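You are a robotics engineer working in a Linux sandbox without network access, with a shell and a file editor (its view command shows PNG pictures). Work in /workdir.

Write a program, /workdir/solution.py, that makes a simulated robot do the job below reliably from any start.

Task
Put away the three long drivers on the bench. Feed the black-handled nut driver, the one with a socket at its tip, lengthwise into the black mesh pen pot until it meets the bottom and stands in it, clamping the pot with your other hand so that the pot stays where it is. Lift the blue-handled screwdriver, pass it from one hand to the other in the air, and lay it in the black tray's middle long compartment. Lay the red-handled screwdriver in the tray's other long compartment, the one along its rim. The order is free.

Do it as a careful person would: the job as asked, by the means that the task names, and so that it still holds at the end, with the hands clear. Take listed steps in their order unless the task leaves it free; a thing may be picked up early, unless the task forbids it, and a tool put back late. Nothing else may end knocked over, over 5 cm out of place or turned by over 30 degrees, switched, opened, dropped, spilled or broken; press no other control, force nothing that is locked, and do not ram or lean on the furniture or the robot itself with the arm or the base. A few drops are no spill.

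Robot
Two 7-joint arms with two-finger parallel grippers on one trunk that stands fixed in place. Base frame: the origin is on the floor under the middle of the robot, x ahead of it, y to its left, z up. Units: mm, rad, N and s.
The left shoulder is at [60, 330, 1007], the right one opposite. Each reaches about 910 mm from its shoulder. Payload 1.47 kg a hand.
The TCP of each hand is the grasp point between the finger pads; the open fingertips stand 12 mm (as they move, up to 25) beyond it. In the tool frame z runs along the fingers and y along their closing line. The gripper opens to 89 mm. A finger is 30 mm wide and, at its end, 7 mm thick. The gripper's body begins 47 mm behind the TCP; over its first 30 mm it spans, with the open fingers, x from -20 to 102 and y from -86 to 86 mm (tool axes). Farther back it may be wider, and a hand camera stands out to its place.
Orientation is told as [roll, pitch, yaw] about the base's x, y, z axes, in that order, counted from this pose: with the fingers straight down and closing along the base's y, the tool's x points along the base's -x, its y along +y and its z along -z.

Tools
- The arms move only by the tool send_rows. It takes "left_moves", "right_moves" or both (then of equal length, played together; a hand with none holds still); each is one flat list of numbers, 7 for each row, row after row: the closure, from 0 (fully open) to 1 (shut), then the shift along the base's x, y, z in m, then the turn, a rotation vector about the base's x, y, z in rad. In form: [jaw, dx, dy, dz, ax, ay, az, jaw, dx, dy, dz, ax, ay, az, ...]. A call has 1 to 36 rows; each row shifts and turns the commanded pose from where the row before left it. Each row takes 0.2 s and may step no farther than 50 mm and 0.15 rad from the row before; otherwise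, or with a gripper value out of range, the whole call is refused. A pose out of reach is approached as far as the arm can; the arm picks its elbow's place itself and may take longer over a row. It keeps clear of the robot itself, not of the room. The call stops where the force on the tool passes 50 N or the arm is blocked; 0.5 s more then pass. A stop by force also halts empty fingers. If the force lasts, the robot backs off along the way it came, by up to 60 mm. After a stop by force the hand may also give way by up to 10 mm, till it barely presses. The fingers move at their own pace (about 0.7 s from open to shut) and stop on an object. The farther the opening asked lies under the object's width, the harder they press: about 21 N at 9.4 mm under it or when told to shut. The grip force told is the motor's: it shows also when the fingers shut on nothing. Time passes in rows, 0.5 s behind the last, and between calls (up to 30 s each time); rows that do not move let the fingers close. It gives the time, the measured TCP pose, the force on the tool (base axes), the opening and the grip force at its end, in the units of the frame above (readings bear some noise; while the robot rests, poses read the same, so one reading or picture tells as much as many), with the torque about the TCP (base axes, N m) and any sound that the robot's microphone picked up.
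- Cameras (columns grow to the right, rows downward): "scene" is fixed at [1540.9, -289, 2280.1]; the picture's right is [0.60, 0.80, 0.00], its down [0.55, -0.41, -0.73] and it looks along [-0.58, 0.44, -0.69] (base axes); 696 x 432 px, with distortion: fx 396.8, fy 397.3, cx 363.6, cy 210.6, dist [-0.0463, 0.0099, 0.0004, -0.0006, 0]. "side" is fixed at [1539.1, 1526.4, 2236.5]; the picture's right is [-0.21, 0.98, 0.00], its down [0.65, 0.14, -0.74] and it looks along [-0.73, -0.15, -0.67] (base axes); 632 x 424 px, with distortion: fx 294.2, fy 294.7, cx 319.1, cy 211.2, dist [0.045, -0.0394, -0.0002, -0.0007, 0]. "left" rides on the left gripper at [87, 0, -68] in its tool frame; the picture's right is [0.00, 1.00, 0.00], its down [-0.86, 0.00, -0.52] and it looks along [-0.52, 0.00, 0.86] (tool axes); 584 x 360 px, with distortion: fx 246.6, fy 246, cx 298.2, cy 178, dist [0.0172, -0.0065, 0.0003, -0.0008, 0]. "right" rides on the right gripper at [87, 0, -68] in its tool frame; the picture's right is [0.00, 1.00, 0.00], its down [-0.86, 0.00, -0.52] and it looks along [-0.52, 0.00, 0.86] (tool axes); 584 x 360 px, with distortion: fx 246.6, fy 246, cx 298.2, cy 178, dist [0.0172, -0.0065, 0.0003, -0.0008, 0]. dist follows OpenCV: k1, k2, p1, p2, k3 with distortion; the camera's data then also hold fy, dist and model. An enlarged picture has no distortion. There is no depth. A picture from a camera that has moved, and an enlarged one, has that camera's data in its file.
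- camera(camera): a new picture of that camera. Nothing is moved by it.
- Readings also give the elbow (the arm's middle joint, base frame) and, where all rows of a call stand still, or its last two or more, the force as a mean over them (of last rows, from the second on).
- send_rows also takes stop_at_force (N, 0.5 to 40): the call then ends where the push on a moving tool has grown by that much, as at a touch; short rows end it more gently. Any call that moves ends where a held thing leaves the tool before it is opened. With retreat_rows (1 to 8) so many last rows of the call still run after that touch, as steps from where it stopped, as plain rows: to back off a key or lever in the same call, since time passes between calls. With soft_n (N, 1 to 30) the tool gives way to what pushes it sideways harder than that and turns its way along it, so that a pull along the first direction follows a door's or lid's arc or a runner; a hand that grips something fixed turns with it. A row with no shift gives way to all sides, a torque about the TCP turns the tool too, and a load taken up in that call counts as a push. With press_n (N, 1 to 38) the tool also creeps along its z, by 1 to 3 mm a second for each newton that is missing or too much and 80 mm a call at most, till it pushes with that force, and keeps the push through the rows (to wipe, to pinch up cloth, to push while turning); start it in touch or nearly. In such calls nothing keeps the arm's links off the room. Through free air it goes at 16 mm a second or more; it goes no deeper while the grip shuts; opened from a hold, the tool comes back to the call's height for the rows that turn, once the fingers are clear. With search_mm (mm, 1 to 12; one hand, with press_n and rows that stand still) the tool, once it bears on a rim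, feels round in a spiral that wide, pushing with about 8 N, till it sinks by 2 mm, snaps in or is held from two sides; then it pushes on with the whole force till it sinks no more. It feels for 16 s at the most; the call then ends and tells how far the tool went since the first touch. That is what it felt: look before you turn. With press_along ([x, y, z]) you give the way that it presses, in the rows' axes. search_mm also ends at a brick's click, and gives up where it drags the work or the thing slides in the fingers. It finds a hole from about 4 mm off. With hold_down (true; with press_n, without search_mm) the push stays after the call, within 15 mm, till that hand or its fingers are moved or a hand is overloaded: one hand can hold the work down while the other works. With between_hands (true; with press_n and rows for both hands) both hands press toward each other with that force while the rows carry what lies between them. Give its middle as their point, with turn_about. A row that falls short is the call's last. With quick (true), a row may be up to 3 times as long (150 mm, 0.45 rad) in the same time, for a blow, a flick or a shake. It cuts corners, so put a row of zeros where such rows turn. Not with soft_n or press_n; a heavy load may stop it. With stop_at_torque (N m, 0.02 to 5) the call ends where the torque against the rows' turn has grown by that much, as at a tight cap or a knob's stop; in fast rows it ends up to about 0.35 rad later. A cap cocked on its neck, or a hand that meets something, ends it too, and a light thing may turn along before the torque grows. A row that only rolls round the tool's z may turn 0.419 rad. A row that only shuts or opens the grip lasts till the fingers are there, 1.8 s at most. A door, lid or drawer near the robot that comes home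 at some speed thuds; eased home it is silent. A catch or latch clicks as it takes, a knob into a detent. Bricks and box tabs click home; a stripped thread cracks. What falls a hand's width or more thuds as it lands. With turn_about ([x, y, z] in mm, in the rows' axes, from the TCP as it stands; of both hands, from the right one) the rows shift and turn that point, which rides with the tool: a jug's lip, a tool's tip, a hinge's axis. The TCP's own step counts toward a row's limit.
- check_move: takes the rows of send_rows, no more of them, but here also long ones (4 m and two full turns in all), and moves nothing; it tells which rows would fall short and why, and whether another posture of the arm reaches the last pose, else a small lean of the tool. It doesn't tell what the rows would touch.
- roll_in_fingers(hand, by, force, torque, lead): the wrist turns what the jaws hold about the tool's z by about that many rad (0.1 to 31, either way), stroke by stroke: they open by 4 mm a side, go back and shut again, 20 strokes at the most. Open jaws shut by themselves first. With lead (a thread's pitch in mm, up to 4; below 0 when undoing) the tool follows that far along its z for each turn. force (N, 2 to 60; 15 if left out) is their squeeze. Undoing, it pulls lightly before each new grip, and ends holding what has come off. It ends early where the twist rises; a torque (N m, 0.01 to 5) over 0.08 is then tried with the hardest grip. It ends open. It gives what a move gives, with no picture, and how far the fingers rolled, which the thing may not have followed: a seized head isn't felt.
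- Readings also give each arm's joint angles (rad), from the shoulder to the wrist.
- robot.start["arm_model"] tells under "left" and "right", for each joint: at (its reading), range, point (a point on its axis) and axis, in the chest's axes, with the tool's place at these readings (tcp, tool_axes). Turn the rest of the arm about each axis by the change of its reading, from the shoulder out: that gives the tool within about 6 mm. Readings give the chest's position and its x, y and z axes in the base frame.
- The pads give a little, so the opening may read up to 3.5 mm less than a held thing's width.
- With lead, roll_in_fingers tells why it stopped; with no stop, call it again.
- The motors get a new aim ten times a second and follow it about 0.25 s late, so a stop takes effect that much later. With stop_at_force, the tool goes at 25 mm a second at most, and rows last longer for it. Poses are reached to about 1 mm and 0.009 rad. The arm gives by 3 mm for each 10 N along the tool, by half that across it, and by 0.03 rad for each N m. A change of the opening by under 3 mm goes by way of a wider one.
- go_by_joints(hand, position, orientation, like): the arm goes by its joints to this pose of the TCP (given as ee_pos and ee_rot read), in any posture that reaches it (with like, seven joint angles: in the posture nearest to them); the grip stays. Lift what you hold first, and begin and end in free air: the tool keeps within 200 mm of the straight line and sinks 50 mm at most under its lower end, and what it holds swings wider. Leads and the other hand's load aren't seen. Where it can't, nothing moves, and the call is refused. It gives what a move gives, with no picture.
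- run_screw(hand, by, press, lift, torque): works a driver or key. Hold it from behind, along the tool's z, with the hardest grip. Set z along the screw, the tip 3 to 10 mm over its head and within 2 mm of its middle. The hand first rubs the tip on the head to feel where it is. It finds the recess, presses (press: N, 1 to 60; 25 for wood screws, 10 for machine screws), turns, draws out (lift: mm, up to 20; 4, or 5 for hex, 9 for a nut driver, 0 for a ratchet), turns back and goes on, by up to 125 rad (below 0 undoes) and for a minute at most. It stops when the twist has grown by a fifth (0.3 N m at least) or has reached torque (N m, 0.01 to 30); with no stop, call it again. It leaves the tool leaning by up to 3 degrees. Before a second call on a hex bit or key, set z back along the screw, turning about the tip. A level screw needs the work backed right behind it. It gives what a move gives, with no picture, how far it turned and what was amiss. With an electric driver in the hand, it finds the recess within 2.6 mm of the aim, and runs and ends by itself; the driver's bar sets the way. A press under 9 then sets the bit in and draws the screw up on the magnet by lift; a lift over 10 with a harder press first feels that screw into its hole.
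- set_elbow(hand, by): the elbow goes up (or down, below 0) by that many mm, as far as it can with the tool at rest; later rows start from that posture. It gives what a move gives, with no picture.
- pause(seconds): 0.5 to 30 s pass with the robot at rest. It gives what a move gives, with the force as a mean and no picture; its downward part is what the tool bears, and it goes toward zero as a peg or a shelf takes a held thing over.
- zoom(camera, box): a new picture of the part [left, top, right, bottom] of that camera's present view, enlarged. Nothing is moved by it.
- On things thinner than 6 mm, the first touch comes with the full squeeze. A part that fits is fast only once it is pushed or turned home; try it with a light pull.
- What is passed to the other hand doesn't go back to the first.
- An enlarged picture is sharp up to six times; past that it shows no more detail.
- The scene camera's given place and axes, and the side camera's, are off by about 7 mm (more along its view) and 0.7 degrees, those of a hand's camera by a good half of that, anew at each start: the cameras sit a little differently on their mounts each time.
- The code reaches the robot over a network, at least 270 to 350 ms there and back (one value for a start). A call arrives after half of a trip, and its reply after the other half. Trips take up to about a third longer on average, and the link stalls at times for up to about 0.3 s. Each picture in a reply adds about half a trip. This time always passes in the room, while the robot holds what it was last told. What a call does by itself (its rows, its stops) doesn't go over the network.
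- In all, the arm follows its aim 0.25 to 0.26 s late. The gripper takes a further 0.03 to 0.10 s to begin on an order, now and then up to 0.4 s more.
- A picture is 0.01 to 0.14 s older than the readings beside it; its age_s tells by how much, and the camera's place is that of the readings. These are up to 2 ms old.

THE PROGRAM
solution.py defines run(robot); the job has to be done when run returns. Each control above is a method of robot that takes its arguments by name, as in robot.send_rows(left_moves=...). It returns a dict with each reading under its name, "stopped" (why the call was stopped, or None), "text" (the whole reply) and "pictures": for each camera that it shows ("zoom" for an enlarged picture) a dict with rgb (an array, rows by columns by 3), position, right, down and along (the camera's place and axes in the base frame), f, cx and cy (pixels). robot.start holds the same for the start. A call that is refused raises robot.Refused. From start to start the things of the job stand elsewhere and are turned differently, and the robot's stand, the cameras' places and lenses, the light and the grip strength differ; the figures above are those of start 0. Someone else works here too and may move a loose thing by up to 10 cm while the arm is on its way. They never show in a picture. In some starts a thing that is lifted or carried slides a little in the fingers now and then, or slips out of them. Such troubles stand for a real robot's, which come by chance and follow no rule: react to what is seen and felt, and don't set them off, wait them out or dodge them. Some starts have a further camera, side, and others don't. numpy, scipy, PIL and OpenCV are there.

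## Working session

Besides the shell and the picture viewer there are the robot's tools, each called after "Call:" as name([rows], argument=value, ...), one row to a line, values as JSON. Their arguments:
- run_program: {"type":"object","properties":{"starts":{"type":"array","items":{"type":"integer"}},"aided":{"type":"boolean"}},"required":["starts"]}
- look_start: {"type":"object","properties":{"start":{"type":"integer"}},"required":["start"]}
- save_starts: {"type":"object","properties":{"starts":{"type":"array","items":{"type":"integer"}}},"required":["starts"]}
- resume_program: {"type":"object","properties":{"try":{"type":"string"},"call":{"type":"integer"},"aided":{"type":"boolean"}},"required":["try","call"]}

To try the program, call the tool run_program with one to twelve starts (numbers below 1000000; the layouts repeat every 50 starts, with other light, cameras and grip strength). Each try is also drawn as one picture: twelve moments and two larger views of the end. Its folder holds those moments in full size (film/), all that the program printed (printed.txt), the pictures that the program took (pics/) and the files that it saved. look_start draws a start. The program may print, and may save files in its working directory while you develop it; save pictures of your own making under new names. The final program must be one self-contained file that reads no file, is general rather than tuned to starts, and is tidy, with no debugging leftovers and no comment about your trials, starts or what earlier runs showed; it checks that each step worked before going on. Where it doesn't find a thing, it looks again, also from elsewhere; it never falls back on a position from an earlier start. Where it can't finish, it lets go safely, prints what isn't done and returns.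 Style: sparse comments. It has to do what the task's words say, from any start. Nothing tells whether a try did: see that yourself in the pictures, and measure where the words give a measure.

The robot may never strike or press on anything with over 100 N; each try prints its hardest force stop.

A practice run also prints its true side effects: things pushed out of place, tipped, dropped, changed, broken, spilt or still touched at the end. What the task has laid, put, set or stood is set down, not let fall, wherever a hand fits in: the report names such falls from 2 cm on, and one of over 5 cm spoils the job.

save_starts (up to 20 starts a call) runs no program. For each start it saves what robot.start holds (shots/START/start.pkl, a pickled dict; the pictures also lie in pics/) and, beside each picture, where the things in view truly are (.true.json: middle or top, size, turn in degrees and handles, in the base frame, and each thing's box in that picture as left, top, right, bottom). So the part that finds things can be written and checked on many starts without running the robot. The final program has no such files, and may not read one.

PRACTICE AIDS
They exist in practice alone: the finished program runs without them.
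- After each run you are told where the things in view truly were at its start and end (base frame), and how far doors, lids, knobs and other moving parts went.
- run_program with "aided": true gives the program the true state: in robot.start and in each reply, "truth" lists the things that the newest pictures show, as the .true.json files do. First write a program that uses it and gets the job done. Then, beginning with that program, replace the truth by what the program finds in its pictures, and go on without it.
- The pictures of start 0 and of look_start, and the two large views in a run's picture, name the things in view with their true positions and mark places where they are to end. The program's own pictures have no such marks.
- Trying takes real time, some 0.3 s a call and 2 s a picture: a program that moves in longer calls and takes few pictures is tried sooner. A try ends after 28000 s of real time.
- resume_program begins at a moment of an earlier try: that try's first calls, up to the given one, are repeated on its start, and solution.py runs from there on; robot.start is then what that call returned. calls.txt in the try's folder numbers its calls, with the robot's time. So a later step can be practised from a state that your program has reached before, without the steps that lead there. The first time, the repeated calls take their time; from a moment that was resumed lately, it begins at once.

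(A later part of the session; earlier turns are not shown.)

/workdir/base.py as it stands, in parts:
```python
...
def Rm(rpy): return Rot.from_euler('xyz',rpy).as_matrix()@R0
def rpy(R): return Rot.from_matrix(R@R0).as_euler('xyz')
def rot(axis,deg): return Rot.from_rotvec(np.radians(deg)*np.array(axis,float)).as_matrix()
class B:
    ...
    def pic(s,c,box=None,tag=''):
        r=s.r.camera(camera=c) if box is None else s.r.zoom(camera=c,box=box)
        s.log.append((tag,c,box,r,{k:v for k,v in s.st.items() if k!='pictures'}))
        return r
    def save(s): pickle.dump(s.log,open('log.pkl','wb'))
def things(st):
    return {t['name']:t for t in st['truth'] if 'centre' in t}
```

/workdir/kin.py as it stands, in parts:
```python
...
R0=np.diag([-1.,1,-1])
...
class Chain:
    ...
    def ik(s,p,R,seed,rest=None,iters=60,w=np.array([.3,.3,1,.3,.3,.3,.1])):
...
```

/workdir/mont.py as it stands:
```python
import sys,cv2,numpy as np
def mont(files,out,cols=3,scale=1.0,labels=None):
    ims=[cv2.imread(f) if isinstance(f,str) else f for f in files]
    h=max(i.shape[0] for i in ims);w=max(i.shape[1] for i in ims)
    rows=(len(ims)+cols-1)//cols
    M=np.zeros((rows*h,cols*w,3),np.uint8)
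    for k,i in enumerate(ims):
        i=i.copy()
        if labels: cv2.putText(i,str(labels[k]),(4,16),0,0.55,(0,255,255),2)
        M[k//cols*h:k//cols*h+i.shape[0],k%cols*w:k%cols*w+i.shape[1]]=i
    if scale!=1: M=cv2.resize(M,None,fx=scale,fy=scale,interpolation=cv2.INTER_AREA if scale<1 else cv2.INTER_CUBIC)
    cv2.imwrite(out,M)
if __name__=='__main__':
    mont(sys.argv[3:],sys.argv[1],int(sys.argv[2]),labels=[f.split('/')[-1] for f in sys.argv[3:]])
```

View /workdir/v/a.png

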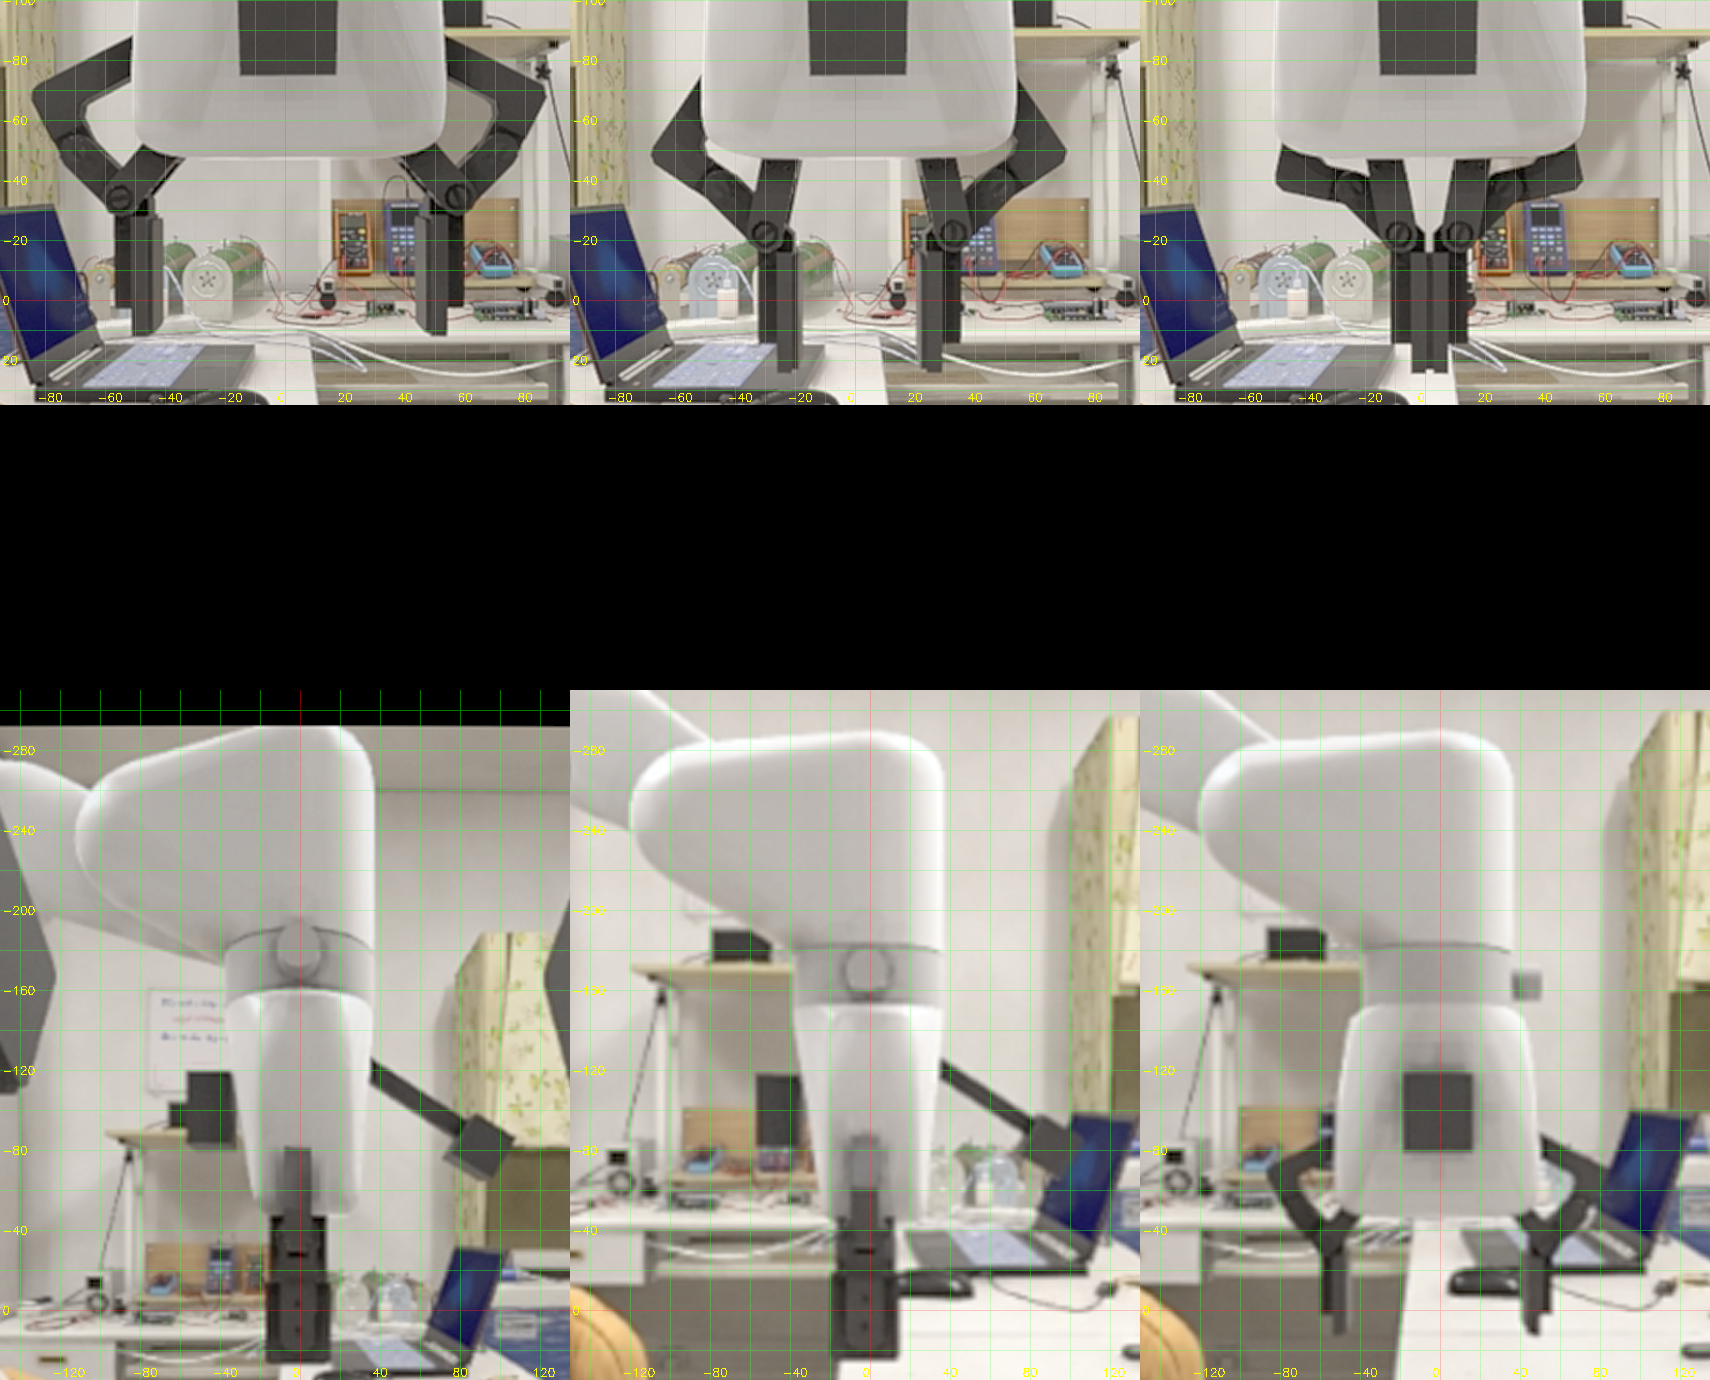

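```bash
cd /workdir; cat kin.py base.py > solution.py; cat >> solution.py <<'E'
def run(robot):
    b=B(robot)
    C={h:Chain(robot.start,h) for h in('left','right')}
    def gj(h,p,R):
        seeds=np.array([[0,.3,0,1.8,a,1,c] for a in(-.6,.6) for c in(-2,0,2)])
        q,e=C[h].ik(np.array(p,float),R,seeds,rest=np.array([0,.3,0,1.2,0,1,0]))
        k=np.argmin(e+np.abs(q-b.st[h+'_joint angles']).sum(1)*.1+np.abs(q[:,2])); q=q[k]
        t=b.st['time']
        try:
            b.st=robot.go_by_joints(hand=h,position=[float(x) for x in p],orientation=[float(x) for x in rpy(R)],like=[float(x) for x in q])
        except robot.Refused as ex:
            print('REFUSED',ex); return
        p1=b.st[h+'_ee_pos']; dt=b.st['time']-t
        b.st=robot.pause(seconds=.5)
        print(h,'gj',p,np.round(q,2),'->',p1,b.st[h+'_ee_pos'],np.round(b.st[h+'_ee_rot']-rpy(R),3),b.st[h+'_joint angles'],b.st['stopped'],'dt %.1f'%dt)
    T=things(robot.start)
    tray=np.array([t['top'] for t in robot.start['truth'] if 'top' in t]); tray=tray[np.argmin(tray[:,1])]
    def look(h,target,yaw,tilt,dist,roll=0):
        R=rot([0,0,1],yaw)@rot([1,0,0],roll)@rot([0,1,0],tilt)@R0
        along=R@np.array([-.52,0,.855])
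        p=np.array(target)-dist*along-R@np.array([87,0,-68])
        gj(h,np.round(p),R); b.pic(h,tag='view')
    gj('right',[350,-420,1050],rot([0,0,1],180)@R0)
    c=[tray[0]+60,tray[1]+480,750]
    for yaw,tilt,dist,roll in [(60,10,380,0),(100,25,330,0),(150,0,350,0),(180,20,420,15),(180,0,300,-15),(230,10,350,0),(270,20,330,0),(300,0,380,0)]:
        look('left',c,yaw,tilt,dist,roll)
    gj('left',[tray[0]-20,tray[1]+700,900],rot([0,0,1],180)@R0)
    b.pic('left',tag='fing');b.pic('left',[60,200,260,360],tag='fing');b.pic('left',[330,200,530,360],tag='fing')
    gj('left',[350,420,1050],rot([0,0,1],180)@R0)
    c=[tray[0]+30,tray[1]+90,750]
    for yaw,tilt,dist,roll in [(60,10,380,0),(100,25,330,0),(150,0,350,0),(180,20,420,15),(180,0,300,-15),(230,10,350,0),(270,20,330,0),(300,0,380,0)]:
        look('right',c,yaw,tilt,dist,roll)
    gj('right',[tray[0],tray[1]+40,880],rot([0,0,1],180)@R0)
    b.pic('right',tag='fing');b.pic('right',[60,200,260,360],tag='fing');b.pic('right',[330,200,530,360],tag='fing')
    b.pic('right',[160,40,440,220],tag='tray')
    b.save()
E
```

```text
(no output)
```

Call:
run_program(starts=[0,1,6,9], aided=true)

```text
start 0: the program ran to its end; ended at 81 s after 63 calls; force stops 0; side effects: none; picture: runs/006_start0/film.png
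truly, at the start (base frame, mm): pen pot middle [610.0, -15.0, 799.0], turned 78.0 degrees; nut driver middle [633.0, 333.0, 765.0], turned -93.0 degrees; instrument stand middle [124.0, 2170.0, 1025.0], turned 0.0 degrees; flat screwdriver middle [550.0, 220.0, 765.0], turned 90.0 degrees; tool tray top [550.0, -316.0, 754.0], turned 0.0 degrees; cross screwdriver middle [470.0, 179.0, 765.0], turned -87.0 degrees; tool tray top [550.0, -243.0, 754.0], turned 0.0 degrees; tool tray middle [550.0, -320.0, 767.0], turned 0.0 degrees
truly, at the end (base frame, mm): pen pot middle [610.0, -15.0, 799.0], turned 78.0 degrees; nut driver middle [633.0, 333.0, 765.0], turned -93.0 degrees; instrument stand middle [124.0, 2170.0, 1025.0], turned 0.0 degrees; flat screwdriver middle [550.0, 220.0, 765.0], turned 90.0 degrees; tool tray top [550.0, -316.0, 754.0], turned 0.0 degrees; cross screwdriver middle [470.0, 179.0, 765.0], turned -87.0 degrees; tool tray top [550.0, -243.0, 754.0], turned 0.0 degrees; tool tray middle [550.0, -320.0, 767.0], turned 0.0 degrees; bolt middle [700.0, -240.0, 759.0], turned 96.0 degrees; wide capacitor middle [730.0, -290.0, 763.0], turned -10.0 degrees; bolt middle [715.0, -165.0, 759.0], turned 25.0 degrees; worn eraser middle [749.0, -350.0, 755.0], turned 40.0 degrees; tall capacitor middle [708.0, -110.0, 765.0], turned -90.0 degrees; spare rectifier board middle [750.0, -428.0, 770.0], turned 12.0 degrees; slim capacitor middle [785.0, -140.0, 762.0], turned -50.0 degrees; 10 ohm cement resistor middle [720.0, -40.0, 755.0], turned 65.0 degrees
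truly, parts that move: green multimeter dial turns from -90 (shut) to 90 (open) degrees: -90 at the start, -90 to -90 on the way, -90 at the end
1.83 -0.    1.23  2.24] -> [555.1, 259.4, 1007.1] [555.5, 259.6, 1007.1] [ 0.    -0.002 -0.002] [0.138, 0.079, 0.002, 1.831, 0.002, 1.23, 2.234] None dt 2.0
left gj [np.float64(530.0), np.float64(384.0), 900] [-0.09  0.09 -0.03  2.14  0.    0.92 -0.12] -> [530.1, 384.1, 900.2] [530.2, 384.1, 900.1] [-0.002  0.     0.   ] [-0.075, 0.089, -0.04, 2.136, 0.002, 0.915, -0.117] None dt 4.2
left gj [350, 420, 1050] [-0.2  -0.61 -0.07  2.34 -0.04  1.4  -0.26] -> [350.1, 420.1, 1050.2] [350.3, 420.0, 1050.1] [-0.002  0.     0.   ] [-0.188, -0.606, -0.084, 2.342, -0.051, 1.403, -0.248] None dt 3.2
right gj [ 548. -282. 1022.] [ 0.15  0.13  0.01  1.71 -0.14  1.41  2.29] -> [547.8, -281.5, 1021.6] [547.7, -281.8, 1021.7] [-0.004 -0.002 -0.004] [0.08, 0.127, 0.089, 1.716, -0.147, 1.41, 2.299] None dt 3.9
right gj [ 578. -212.  980.] [ 0.38  0.26  0.03  1.71 -0.45  1.31  1.95] -> [578.5, -211.8, 979.8] [578.1, -211.8, 979.9] [ 0.002 -0.     0.004] [0.375, 0.26, 0.03, 1.709, -0.449, 1.306, 1.944] None dt 1.9
right gj [ 662. -274.  981.] [ 0.09  0.46  0.    1.38 -0.    1.3   0.62] -> [662.1, -274.1, 980.4] [662.0, -273.7, 980.6] [0.002 0.    0.   ] [0.093, 0.464, 0.002, 1.381, -0.002, 1.297, 0.618] None dt 3.1
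right gj [ 604. -144. 1058.] [ 0.39  0.15  0.08  1.69 -0.44  1.13  0.58] -> [604.0, -144.5, 1057.6] [604.0, -143.9, 1058.0] [-0.002 -0.006 -0.003] [0.375, 0.157, 0.098, 1.681, -0.436, 1.136, 0.579] None dt 2.0
right gj [ 649. -275.  932.] [-0.03  0.44  0.03  1.58  0.27  1.14 -0.11] -> [649.2, -274.2, 932.3] [649.0, -275.0, 932.1] [ 0.002  0.003 -0.002] [-0.054, 0.433, 0.068, 1.588, 0.257, 1.129, -0.103] None dt 2.3
right gj [ 614. -185.  994.] [ 0.16  0.22  0.06  1.72  0.1   1.06 -0.7 ] -> [613.7, -185.2, 994.0] [613.9, -185.2, 994.0] [ 0.002  0.001 -0.   ] [0.141, 0.222, 0.086, 1.73, 0.099, 1.052, -0.693] None dt 2.2
right gj [ 580. -220.  980.] [ 0.03  0.17  0.05  1.83  0.38  1.14 -1.65] -> [579.9, -220.0, 980.3] [580.0, -219.8, 980.2] [-0.002 -0.    -0.   ] [-0.047, 0.175, 0.129, 1.829, 0.361, 1.14, -1.642] None dt 2.6
right gj [ 525. -130. 1007.] [ 0.31  0.1   0.1   1.81 -0.01  1.24 -1.68] -> [525.4, -130.5, 1007.1] [525.5, -129.8, 1007.1] [-0.004 -0.002 -0.002] [0.155, 0.106, 0.265, 1.801, -0.031, 1.241, -1.663] None dt 1.9
right gj [np.float64(550.0), np.float64(-276.0), 880] [ 0.09  0.18  0.02  2.08 -0.01  0.88  0.11] -> [549.3, -276.1, 879.5] [549.4, -275.8, 879.7] [-4.000e-03  0.000e+00 -6.282e+00] [0.099, 0.178, 0.01, 2.087, 0.0, 0.876, 0.108] None dt 3.6

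start 1: the program ran to its end; ended at 86 s after 63 calls; force stops 0; side effects: none; picture: runs/006_start1/film.png
truly, at the start (base frame, mm): pen pot middle [443.0, -91.0, 799.0], turned -69.0 degrees; nut driver middle [530.0, 220.0, 765.0], turned 90.0 degrees; instrument stand middle [24.0, 2170.0, 1025.0], turned 0.0 degrees; flat screwdriver middle [391.0, 326.0, 765.0], turned -38.0 degrees; tool tray top [450.0, -316.0, 754.0], turned 0.0 degrees; cross screwdriver middle [336.0, -55.0, 765.0], turned 93.0 degrees; tool tray top [450.0, -243.0, 754.0], turned 0.0 degrees; tool tray middle [450.0, -320.0, 767.0], turned 0.0 degrees; bolt middle [600.0, -240.0, 759.0], turned 96.0 degrees; bolt middle [615.0, -165.0, 759.0], turned 25.0 degrees; wide capacitor middle [630.0, -290.0, 763.0], turned -10.0 degrees; tall capacitor middle [608.0, -110.0, 765.0], turned -90.0 degrees; block battery middle [610.0, 75.0, 774.0], turned 30.0 degrees; worn eraser middle [649.0, -350.0, 755.0], turned 40.0 degrees; spare rectifier board middle [650.0, -428.0, 770.0], turned 12.0 degrees; slim capacitor middle [685.0, -140.0, 762.0], turned -50.0 degrees
truly, at the end (base frame, mm): pen pot middle [443.0, -91.0, 799.0], turned -69.0 degrees; nut driver middle [530.0, 220.0, 765.0], turned 90.0 degrees; instrument stand middle [24.0, 2170.0, 1025.0], turned 0.0 degrees; flat screwdriver middle [391.0, 326.0, 765.0], turned -38.0 degrees; tool tray top [450.0, -316.0, 754.0], turned 0.0 degrees; cross screwdriver middle [336.0, -55.0, 765.0], turned 93.0 degrees; tool tray top [450.0, -243.0, 754.0], turned 0.0 degrees; tool tray middle [450.0, -320.0, 767.0], turned 0.0 degrees; bolt middle [600.0, -240.0, 759.0], turned 96.0 degrees; wide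 capacitor middle [630.0, -290.0, 763.0], turned -10.0 degrees; bolt middle [615.0, -165.0, 759.0], turned 25.0 degrees; worn eraser middle [649.0, -350.0, 755.0], turned 40.0 degrees; tall capacitor middle [608.0, -110.0, 765.0], turned -90.0 degrees; spare rectifier board middle [650.0, -428.0, 770.0], turned 12.0 degrees; slim capacitor middle [685.0, -140.0, 762.0], turned -50.0 degrees; 10 ohm cement resistor middle [620.0, -40.0, 755.0], turned 65.0 degrees
truly, parts that move: green multimeter dial turns from -90 (shut) to 90 (open) degrees: -90 at the start, -90 to -90 on the way, -90 at the end
09 -0.25  0.08  2.19  0.02  1.21  2.25] -> [455.7, 258.6, 1006.7] [455.7, 258.7, 1006.8] [0. 0. 0.] [0.087, -0.25, 0.082, 2.187, 0.021, 1.206, 2.253] None dt 2.9
left gj [np.float64(430.0), np.float64(384.0), 900] [-0.11 -0.23 -0.03  2.49 -0.01  0.88 -0.14] -> [429.8, 383.8, 900.1] [429.7, 383.7, 900.1] [ 0.000e+00 -2.000e-03 -6.278e+00] [-0.058, -0.232, -0.086, 2.489, -0.026, 0.887, -0.119] None dt 4.9
left gj [350, 420, 1050] [-0.2  -0.61 -0.07  2.34 -0.04  1.4  -0.26] -> [350.1, 420.4, 1049.8] [350.3, 420.4, 1049.8] [ 0.    -0.002 -0.004] [-0.195, -0.602, -0.079, 2.34, -0.047, 1.403, -0.257] None dt 3.2
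right gj [ 448. -282. 1022.] [ 0.11 -0.2   0.08  2.08 -0.12  1.38  2.31] -> [447.8, -282.4, 1021.8] [447.8, -282.4, 1022.0] [-0.     0.001 -0.   ] [0.056, -0.204, 0.133, 2.082, -0.11, 1.377, 2.306] None dt 4.0
right gj [ 478. -212.  980.] [ 0.36 -0.04  0.12  2.07 -0.43  1.28  2.04] -> [477.6, -211.7, 979.9] [477.6, -211.9, 980.2] [ 0. -0. -0.] [0.188, -0.04, 0.291, 2.072, -0.422, 1.272, 2.035] None dt 1.9
right gj [ 562. -274.  981.] [ 0.09  0.11  0.02  1.87 -0.    1.16  0.64] -> [562.7, -274.3, 980.9] [562.5, -274.0, 980.7] [-0.002  0.002  0.   ] [-0.016, 0.11, 0.133, 1.873, -0.016, 1.159, 0.646] None dt 3.2
right gj [ 504. -144. 1058.] [ 0.4  -0.14  0.15  2.02 -0.42  1.12  0.67] -> [503.8, -144.0, 1057.6] [504.2, -143.8, 1057.8] [0.    0.    0.001] [0.384, -0.143, 0.171, 2.019, -0.417, 1.122, 0.665] None dt 2.0
right gj [ 549. -275.  932.] [-0.    0.11  0.01  2.03  0.31  1.02 -0.16] -> [548.7, -274.8, 931.6] [548.9, -274.8, 931.9] [ 0.002 -0.002 -0.004] [0.126, 0.108, -0.12, 2.032, 0.321, 1.025, -0.162] None dt 2.5
right gj [ 514. -185.  994.] [ 0.21 -0.1   0.06  2.11  0.13  0.99 -0.67] -> [513.7, -184.5, 994.0] [513.9, -184.8, 994.0] [-0.004 -0.004 -0.002] [0.251, -0.096, 0.017, 2.11, 0.12, 0.991, -0.663] None dt 2.3
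right gj [ 480. -220.  980.] [ 0.1  -0.16 -0.01  2.21  0.39  1.09 -1.66] -> [479.6, -220.2, 979.6] [479.8, -220.1, 979.8] [ 0.     0.002 -0.003] [0.12, -0.157, -0.026, 2.213, 0.393, 1.084, -1.658] None dt 2.7
right gj [ 425. -130. 1007.] [ 0.4  -0.2   0.1   2.14  0.02  1.2  -1.61] -> [425.3, -129.9, 1007.3] [425.2, -130.1, 1007.2] [0.004 0.002 0.002] [0.379, -0.206, 0.112, 2.143, 0.026, 1.201, -1.618] None dt 1.9
right gj [np.float64(450.0), np.float64(-276.0), 880] [ 0.1  -0.13  0.03  2.45  0.01  0.82  0.13] -> [450.0, -276.2, 880.1] [450.0, -276.1, 880.0] [0.002 0.002 0.   ] [0.066, -0.129, 0.072, 2.452, 0.01, 0.815, 0.131] None dt 3.6

start 6: the program ran to its end; ended at 85 s after 63 calls; force stops 0; side effects: none; picture: runs/006_start6/film.png
truly, at the start (base frame, mm): pen pot middle [554.0, -153.0, 799.0], turned 93.0 degrees; nut driver middle [569.0, 91.0, 765.0], turned -95.0 degrees; instrument stand middle [74.0, 2120.0, 1025.0], turned 0.0 degrees; flat screwdriver middle [441.0, 304.0, 765.0], turned -103.0 degrees; tool tray top [500.0, -366.0, 754.0], turned 0.0 degrees; cross screwdriver middle [448.0, -4.0, 765.0], turned -55.0 degrees; tool tray top [500.0, -293.0, 754.0], turned 0.0 degrees; block battery middle [660.0, 25.0, 774.0], turned 30.0 degrees; tool tray middle [500.0, -370.0, 767.0], turned 0.0 degrees
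truly, at the end (base frame, mm): pen pot middle [554.0, -153.0, 799.0], turned 93.0 degrees; nut driver middle [569.0, 91.0, 765.0], turned -95.0 degrees; instrument stand middle [74.0, 2120.0, 1025.0], turned 0.0 degrees; flat screwdriver middle [441.0, 304.0, 765.0], turned -103.0 degrees; tool tray top [500.0, -366.0, 754.0], turned 0.0 degrees; cross screwdriver middle [448.0, -4.0, 765.0], turned -55.0 degrees; tool tray top [500.0, -293.0, 754.0], turned 0.0 degrees; tool tray middle [500.0, -370.0, 767.0], turned 0.0 degrees; bolt middle [650.0, -290.0, 759.0], turned 96.0 degrees; wide capacitor middle [680.0, -340.0, 763.0], turned -10.0 degrees; bolt middle [665.0, -215.0, 759.0], turned 25.0 degrees; worn eraser middle [699.0, -400.0, 755.0], turned 40.0 degrees; tall capacitor middle [658.0, -160.0, 765.0], turned -90.0 degrees; spare rectifier board middle [700.0, -478.0, 770.0], turned 12.0 degrees; slim capacitor middle [735.0, -190.0, 762.0], turned -50.0 degrees; 10 ohm cement resistor middle [670.0, -90.0, 755.0], turned 65.0 degrees
truly, parts that move: green multimeter dial turns from -90 (shut) to 90 (open) degrees: -90 at the start, -90 to -90 on the way, -90 at the end
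.3, 1006.9] [505.1, 210.4, 1006.9] [ 0.002 -0.002 -0.006] [0.258, -0.054, 0.003, 1.986, 0.0, 1.208, 2.351] None dt 2.2
left gj [np.float64(480.0), np.float64(334.0), 900] [-0.01 -0.08 -0.    2.33 -0.    0.89 -0.01] -> [479.5, 333.9, 900.2] [479.5, 333.7, 900.2] [ 0.002 -0.002 -0.004] [-0.003, -0.077, -0.005, 2.332, 0.002, 0.89, -0.014] None dt 4.3
left gj [350, 420, 1050] [-0.2  -0.61 -0.07  2.34 -0.04  1.4  -0.26] -> [350.1, 420.0, 1049.9] [350.0, 419.9, 1049.8] [ 2.000e-03  0.000e+00 -6.283e+00] [-0.194, -0.606, -0.08, 2.342, -0.045, 1.403, -0.251] None dt 3.3
right gj [ 498. -332. 1022.] [ 0.04 -0.06  0.03  1.94 -0.15  1.36  2.2 ] -> [498.5, -331.8, 1022.2] [498.1, -331.8, 1022.2] [ 0.005 -0.001  0.004] [-0.014, -0.056, 0.084, 1.932, -0.141, 1.368, 2.196] None dt 3.8
right gj [ 528. -262.  980.] [ 0.27  0.04  0.07  1.99 -0.46  1.22  1.92] -> [528.0, -262.0, 979.6] [527.8, -261.9, 979.8] [ 0.002 -0.    -0.   ] [0.122, 0.047, 0.22, 1.984, -0.468, 1.23, 1.927] None dt 2.0
right gj [ 612. -324.  981.] [ 0.02  0.27 -0.01  1.66  0.    1.21  0.53] -> [612.2, -324.0, 981.4] [612.0, -324.1, 981.3] [-0.002  0.001 -0.003] [-0.007, 0.265, 0.019, 1.665, -0.005, 1.208, 0.541] None dt 3.1
right gj [ 554. -194. 1058.] [ 0.3  -0.07  0.11  1.96 -0.42  1.06  0.53] -> [553.8, -193.7, 1057.7] [554.2, -193.9, 1057.8] [ 0.003 -0.002  0.002] [0.223, -0.073, 0.183, 1.958, -0.412, 1.061, 0.529] None dt 2.1
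right gj [ 599. -325.  932.] [-0.09  0.28  0.    1.81  0.29  1.1  -0.23] -> [599.2, -324.7, 932.2] [599.1, -324.9, 932.1] [ 2.000e-03  0.000e+00 -6.283e+00] [-0.089, 0.274, -0.002, 1.806, 0.291, 1.101, -0.229] None dt 2.5
right gj [ 564. -235.  994.] [ 0.11  0.03  0.03  1.97  0.14  1.02 -0.8 ] -> [563.8, -234.6, 994.1] [564.1, -234.8, 994.1] [ 0.    -0.004 -0.003] [0.012, 0.031, 0.133, 1.963, 0.127, 1.023, -0.785] None dt 2.2
right gj [ 530. -270.  980.] [-0.02  0.01 -0.01  2.03  0.38  1.15 -1.76] -> [529.6, -269.7, 980.1] [529.8, -269.6, 980.2] [ 0.004  0.002 -0.   ] [-0.084, 0.003, 0.056, 2.028, 0.387, 1.147, -1.765] None dt 2.8
right gj [ 475. -180. 1007.] [ 0.28 -0.12  0.07  2.06  0.01  1.2  -1.75] -> [475.1, -179.8, 1006.7] [475.2, -179.8, 1006.6] [-0.002 -0.001  0.002] [0.281, -0.117, 0.065, 2.053, 0.005, 1.206, -1.754] None dt 2.1
right gj [np.float64(500.0), np.float64(-326.0), 880] [ 0.01  0.02  0.    2.29 -0.    0.84  0.01] -> [500.0, -326.3, 879.5] [500.1, -326.0, 879.7] [ 4.00e-03  0.00e+00 -6.28e+00] [0.068, 0.019, -0.059, 2.286, -0.003, 0.834, 0.009] None dt 3.6

start 9: the program ran to its end; ended at 82 s after 63 calls; force stops 0; side effects: none; picture: runs/006_start9/film.png
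truly, at the start (base frame, mm): pen pot middle [512.0, 48.0, 799.0], turned -7.0 degrees; nut driver middle [472.0, 318.0, 765.0], turned 3.0 degrees; instrument stand middle [74.0, 2220.0, 1025.0], turned 0.0 degrees; flat screwdriver middle [450.0, 475.0, 765.0], turned -170.0 degrees; tool tray top [500.0, -266.0, 754.0], turned 0.0 degrees; cross screwdriver middle [406.0, 121.0, 765.0], turned 105.0 degrees; tool tray top [500.0, -193.0, 754.0], turned 0.0 degrees; tool tray middle [500.0, -270.0, 767.0], turned 0.0 degrees
truly, at the end (base frame, mm): pen pot middle [512.0, 48.0, 799.0], turned -7.0 degrees; nut driver middle [472.0, 318.0, 765.0], turned 3.0 degrees; instrument stand middle [74.0, 2220.0, 1025.0], turned 0.0 degrees; flat screwdriver middle [450.0, 475.0, 765.0], turned -170.0 degrees; tool tray top [500.0, -266.0, 754.0], turned 0.0 degrees; cross screwdriver middle [406.0, 121.0, 765.0], turned 105.0 degrees; tool tray top [500.0, -193.0, 754.0], turned 0.0 degrees; tool tray middle [500.0, -270.0, 767.0], turned 0.0 degrees; bolt middle [650.0, -190.0, 759.0], turned 96.0 degrees; wide capacitor middle [680.0, -240.0, 763.0], turned -10.0 degrees; bolt middle [665.0, -115.0, 759.0], turned 25.0 degrees; worn eraser middle [699.0, -300.0, 755.0], turned 40.0 degrees; tall capacitor middle [658.0, -60.0, 765.0], turned -90.0 degrees; spare rectifier board middle [700.0, -378.0, 770.0], turned 12.0 degrees; slim capacitor middle [735.0, -90.0, 762.0], turned -50.0 degrees; 10 ohm cement resistor middle [670.0, 10.0, 755.0], turned 65.0 degrees
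truly, parts that move: green multimeter dial turns from -90 (shut) to 90 (open) degrees: -90 at the start, -90 to -90 on the way, -90 at the end
.14] -> [504.7, 309.7, 1006.8] [504.9, 309.7, 1006.8] [ 0.002 -0.002  0.   ] [0.005, -0.106, 0.038, 2.044, 0.005, 1.201, 2.136] None dt 1.9
left gj [np.float64(480.0), np.float64(434.0), 900] [-0.19 -0.04 -0.06  2.29 -0.    0.89 -0.24] -> [480.2, 434.5, 899.9] [480.3, 434.2, 900.0] [ 2.00e-03 -4.00e-03 -6.28e+00] [-0.066, -0.035, -0.176, 2.283, -0.007, 0.895, -0.234] None dt 4.2
left gj [350, 420, 1050] [-0.2  -0.61 -0.07  2.34 -0.04  1.4  -0.26] -> [349.8, 420.2, 1050.2] [350.0, 420.1, 1050.1] [ 2.00e-03 -4.00e-03 -6.28e+00] [-0.209, -0.602, -0.068, 2.34, -0.038, 1.405, -0.257] None dt 3.2
right gj [ 498. -232. 1022.] [ 0.22  0.    0.06  1.86 -0.12  1.4   2.41] -> [498.2, -231.5, 1022.2] [497.9, -231.9, 1022.2] [-0.     0.001  0.004] [0.136, 0.003, 0.148, 1.861, -0.124, 1.407, 2.405] None dt 4.0
right gj [ 528. -162.  980.] [ 0.46  0.19  0.07  1.8  -0.43  1.34  2.07] -> [527.7, -161.9, 980.1] [527.8, -162.0, 979.7] [ 0.002  0.002 -0.005] [0.447, 0.19, 0.089, 1.792, -0.435, 1.349, 2.075] None dt 1.9
right gj [ 612. -224.  981.] [ 0.17  0.3   0.03  1.61 -0.01  1.22  0.72] -> [611.9, -223.5, 981.3] [611.8, -223.5, 981.3] [ 0.001 -0.004  0.   ] [0.162, 0.305, 0.033, 1.609, -0.01, 1.232, 0.721] None dt 3.0
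right gj [ 554.  -94. 1058.] [ 0.49  0.09  0.12  1.75 -0.45  1.18  0.71] -> [553.9, -94.3, 1058.0] [554.0, -94.0, 1058.3] [ 0.     0.    -0.004] [0.435, 0.098, 0.176, 1.745, -0.459, 1.185, 0.717] None dt 2.0
right gj [ 599. -225.  932.] [ 0.06  0.27  0.04  1.82  0.29  1.04 -0.05] -> [599.5, -224.6, 932.1] [599.0, -224.9, 931.9] [ 6.000e-03  0.000e+00 -6.284e+00] [0.042, 0.274, 0.063, 1.819, 0.278, 1.038, -0.038] None dt 2.3
right gj [ 564. -135.  994.] [ 0.26  0.11  0.08  1.88  0.09  1.01 -0.58] -> [564.2, -134.6, 994.1] [564.2, -134.8, 994.0] [0.    0.001 0.002] [0.145, 0.108, 0.201, 1.878, 0.08, 1.007, -0.571] None dt 2.1
right gj [ 530. -170.  980.] [ 0.14  0.03  0.05  2.01  0.39  1.06 -1.57] -> [530.2, -170.0, 979.5] [530.3, -169.6, 979.5] [-0.002  0.002 -0.   ] [0.021, 0.031, 0.169, 2.012, 0.391, 1.065, -1.567] None dt 2.6
right gj [ 475.  -80. 1007.] [ 0.42  0.03  0.13  1.89 -0.    1.22 -1.55] -> [475.1, -79.8, 1006.7] [475.2, -79.7, 1006.6] [0.    0.002 0.003] [0.208, 0.028, 0.339, 1.895, -0.009, 1.22, -1.548] None dt 2.0
right gj [np.float64(500.0), np.float64(-226.0), 880] [ 0.18  0.06  0.05  2.24 -0.    0.84  0.23] -> [500.0, -226.3, 879.8] [500.0, -226.1, 879.9] [ 0.    -0.002 -0.002] [0.089, 0.058, 0.145, 2.239, -0.012, 0.846, 0.243] None dt 3.4
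```

```bash
cd /workdir; cat > ba.py <<'E'
import pickle,cv2,numpy as np,sys
from base import *
from cam import *
from scipy.optimize import least_squares
from scipy.sparse import lil_matrix
np.set_printoptions(precision=2,suppress=True,linewidth=170)
def camR(p): return Rot.from_matrix(np.c_[p['right'],p['down'],p['along']]).as_matrix()
def norm(p,uv):
    K=np.array([[p['f'],0,p['cx']],[0,p['fy'],p['cy']],[0,0,1]])
    return cv2.undistortPoints(uv.reshape(-1,1,2).astype(float),K,p['dist']).reshape(-1,2)
def solve(run,h,verbose=True):
    L=[x for x in pickle.load(open(f'runs/{run}/log.pkl','rb')) if x[0]=='view' and x[1]==h]
    P=[x[3]['pictures'][h] for x in L]
    if verbose:
      for x,p in zip(L,P):
        Rt=Rm(x[4][h+'_ee_rot']); print('   ',Rt.T@(p['position']-x[4][h+'_ee_pos']),Rot.from_matrix(Rt.T@camR(p)@(Rm(L[0][4][h+'_ee_rot']).T@camR(P[0])).T).as_rotvec()*1e3)
    sift=cv2.SIFT_create(contrastThreshold=.02,enable_precise_upscale=True)
    F=[]
    for p in P:
        g=cv2.cvtColor(p['rgb'],cv2.COLOR_RGB2GRAY); m=np.full(g.shape,255,np.uint8); m[215:,50:225]=0; m[215:,370:540]=0
        k,d=sift.detectAndCompute(g,m); F.append((norm(p,np.array([x.pt for x in k])),d))
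    M=[]
    for i in range(len(P)):
        for j in range(i):
            mm=cv2.BFMatcher().knnMatch(F[i][1],F[j][1],k=2)
            for a,b in mm:
                if a.distance<.75*b.distance: M.append((i,j,*F[i][0][a.queryIdx],*F[j][0][a.trainIdx]))
    M=np.array(M); I,J=M[:,0].astype(int),M[:,1].astype(int)
    Rs=np.array([camR(p) for p in P]); ts=np.array([p['position'] for p in P]); n=len(P)
    def res(x,free):
        d=x[8:].reshape(n,6)*[.3,.3,.3,.002,.002,.002] if free else np.zeros((n,6))
        R=Rs@Rot.from_rotvec(x[3:6]*1e-3+d[:,3:]).as_matrix(); t=ts+np.einsum('nij,nj->ni',Rs,x[:3]+d[:,:3])
        s=1+x[6]*1e-3*(free>1)
        a=np.einsum('nij,nj->ni',R[I],np.c_[M[:,2:4]*s,np.ones(len(M))]); b=np.einsum('nij,nj->ni',R[J],np.c_[M[:,4:6]*s,np.ones(len(M))])
        T=t[I]-t[J]; ea=np.cross(T,b); eb=np.cross(T,a)
        e=(a*ea).sum(1); ga=np.einsum('nji,nj->ni',R[I],ea)[:,:2]; gb=np.einsum('nji,nj->ni',R[J],eb)[:,:2]
        return np.r_[e/np.sqrt((ga**2).sum(1)+(gb**2).sum(1))*246/.3,x[:3]/4,x[3:6]/7,x[6:8]/10,x[8:]]
    out=[]
    for free in(0,1,2):
        x=np.zeros(8+6*n)
        for sc in(8,1.5): x=least_squares(res,x,args=(free,),loss='cauchy',f_scale=sc).x
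        r=res(x,free)[:len(M)]*.3
        if verbose: print(run,h,free,len(M),'inl',(abs(r)<1).sum(),'med',np.median(abs(r[abs(r)<2])).round(3),x[:7])
        out.append(x)
    return out,L
if __name__=='__main__':
    R={}
    for k,s in enumerate((0,1,6,9)):
        for h in('left','right'):
            o,L=solve(f'006_start{s}',h,verbose=(k==0)); R[s,h]=o
            if k: print(s,h,o[0][:6],o[1][:6],o[2][:7])
    pickle.dump(R,open('ba.pkl','wb'))
E
python3 ba.py; python3 - <<'E'
import pickle,numpy as np
from base import *
from ba import camR
A=[]
for s in range(50):
    d=pickle.load(open(f'shots/{s}/start.pkl','rb'))
    for h in('left','right'):
        p=d['pictures'][h];Rt=Rm(d[h+'_ee_rot'])
        A.append([*(Rt.T@(p['position']-d[h+'_ee_pos'])),*(Rt.T@p['along']*100),*(Rt.T@p['right']*100),p['f'],p['cx'],p['cy'],p['dist'][0]*100,*p['rgb'].shape[:2]])
A=np.array(A);print(A.mean(0),A.std(0),A.min(0),A.max(0),sep='\n')
E
```

```text
    [ 86.72   0.85 -67.23] [0. 0. 0.]
    [ 85.96   0.73 -67.18] [-0.07  1.03  0.13]
    [ 85.64  -0.02 -66.9 ] [ 0.97  1.04 -1.15]
    [ 85.69  -0.22 -67.48] [ 0.21  0.21 -0.65]
    [ 85.43  -0.1  -67.13] [ 1.26  1.85 -0.09]
    [ 85.97  -0.66 -67.14] [ 0.32  0.41 -0.12]
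    [ 86.57  -0.69 -67.06] [ 0.01  0.42 -0.6 ]
    [ 87.26  -0.74 -66.97] [ 1.16  1.28 -0.82]
006_start0 left 0 1210 inl 462 med 0.274 [-1.95 -2.35 -1.    2.36 -1.05 -1.01  0.  ]
006_start0 left 1 1210 inl 470 med 0.287 [ -6.4   -1.4    3.38   3.19  11.09 -30.07  -0.  ]
006_start0 left 2 1210 inl 1210 med 0.0 [    0.87     0.41    -0.08    -0.93    -1.31     0.   -1000.  ]
    [ 85.9    0.06 -68.13] [0. 0. 0.]
    [ 86.12  -0.21 -67.77] [1.55 0.44 0.72]
    [ 86.49  -0.26 -67.8 ] [1.83 1.15 1.33]
    [ 86.97  -0.4  -68.18] [0.96 1.83 0.87]
    [ 86.82  -0.55 -67.67] [ 1.16  2.06 -0.11]
    [ 87.11  -0.15 -67.69] [0.9  1.13 1.09]
    [ 87.17   0.15 -67.88] [-0.6   1.34  1.12]
    [ 87.02   0.01 -68.27] [-1.01  0.75  0.16]
006_start0 right 0 1114 inl 428 med 0.21 [ 0.59  0.   -7.69  1.75 -6.93 -4.9   0.  ]
006_start0 right 1 1114 inl 442 med 0.197 [ -0.98   0.4  -13.5    0.53  -2.47 -13.98  -0.  ]
006_start0 right 2 1114 inl 1114 med 0.001 [    0.43     1.82    -0.12     5.24    -0.46    -0.   -1000.  ]
1 left [ 1.3   2.21  8.16 -1.5   3.77  2.58] [ 1.99  2.2   4.5  -1.02  1.94  7.99] [    0.44     0.56    -0.17     0.23    -0.25    -0.   -1000.  ]
1 right [-5.38  0.    2.45  0.93  0.03 -0.01] [ -1.23  -3.53  -9.76  -5.45 -12.85  48.11] [    1.35    -0.24    -0.2     -2.09    -2.66    -0.01 -1000.  ]
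6 left [-1.72  1.06 10.67 -1.29  2.36  2.03] [-1.89  1.76  5.08 -1.54  3.39 -1.5 ] [   -0.19    -0.01    -0.14    -0.89     0.3      0.   -1000.  ]
6 right [-0.53 -1.03 -2.4  -2.46  1.14  3.02] [-0.89 -2.78  0.06  0.62  2.85  1.6 ] [    0.22     0.49    -0.2     -0.69    -1.63     0.   -1000.  ]
9 left [ 2.08  1.63  5.16  0.31 -1.8  10.9 ] [ 1.5   1.18  5.12 -0.57 -0.62  2.43] [    1.56    -0.63    -0.2     -2.45    -2.92     0.   -1000.  ]
9 right [-0.48 -1.25  1.39  4.27  0.85 -6.47] [  -6.26    1.95   30.26   29.69   32.35 -122.39] [   -0.68     0.3     -0.26    -0.93     0.87    -0.01 -1000.  ]
[ 86.59   0.01 -67.5  -51.73   0.01  85.58  -0.   100.    -0.01 246.6  298.2  178.     1.72 360.   584.  ]
[0.64 0.52 0.46 0.07 0.08 0.04 0.09 0.   0.08 0.   0.   0.   0.   0.   0.  ]
[ 85.4   -1.   -68.3  -51.91  -0.22  85.47  -0.29 100.    -0.19 246.6  298.2  178.     1.72 360.   584.  ]
[ 90.2    0.9  -66.   -51.57   0.17  85.68   0.19 100.     0.2  246.6  298.2  178.     1.72 360.   584.  ]
```

```bash
cd /workdir; python3 - <<'E'
import pickle,cv2
from mont import *
def g(im): return (255*(im/255.)**.5).astype(np.uint8)
ims=[]
for s in (0,6):
    L=pickle.load(open(f'runs/006_start{s}/log.pkl','rb'))
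    ims+=[g(list(r['pictures'].values())[0]['rgb'][...,::-1].copy()) for t,c,b,r,s in L if t in('fing',) and c=='left']
L=pickle.load(open(f'runs/006_start1/log.pkl','rb'))
ims+=[g(list(r['pictures'].values())[0]['rgb'][...,::-1].copy()) for t,c,b,r,s in L if t in('fing','tray') and c=='right'][1:]
mont(ims,'v/a.png',3)
E
```

```text
(no output)
```

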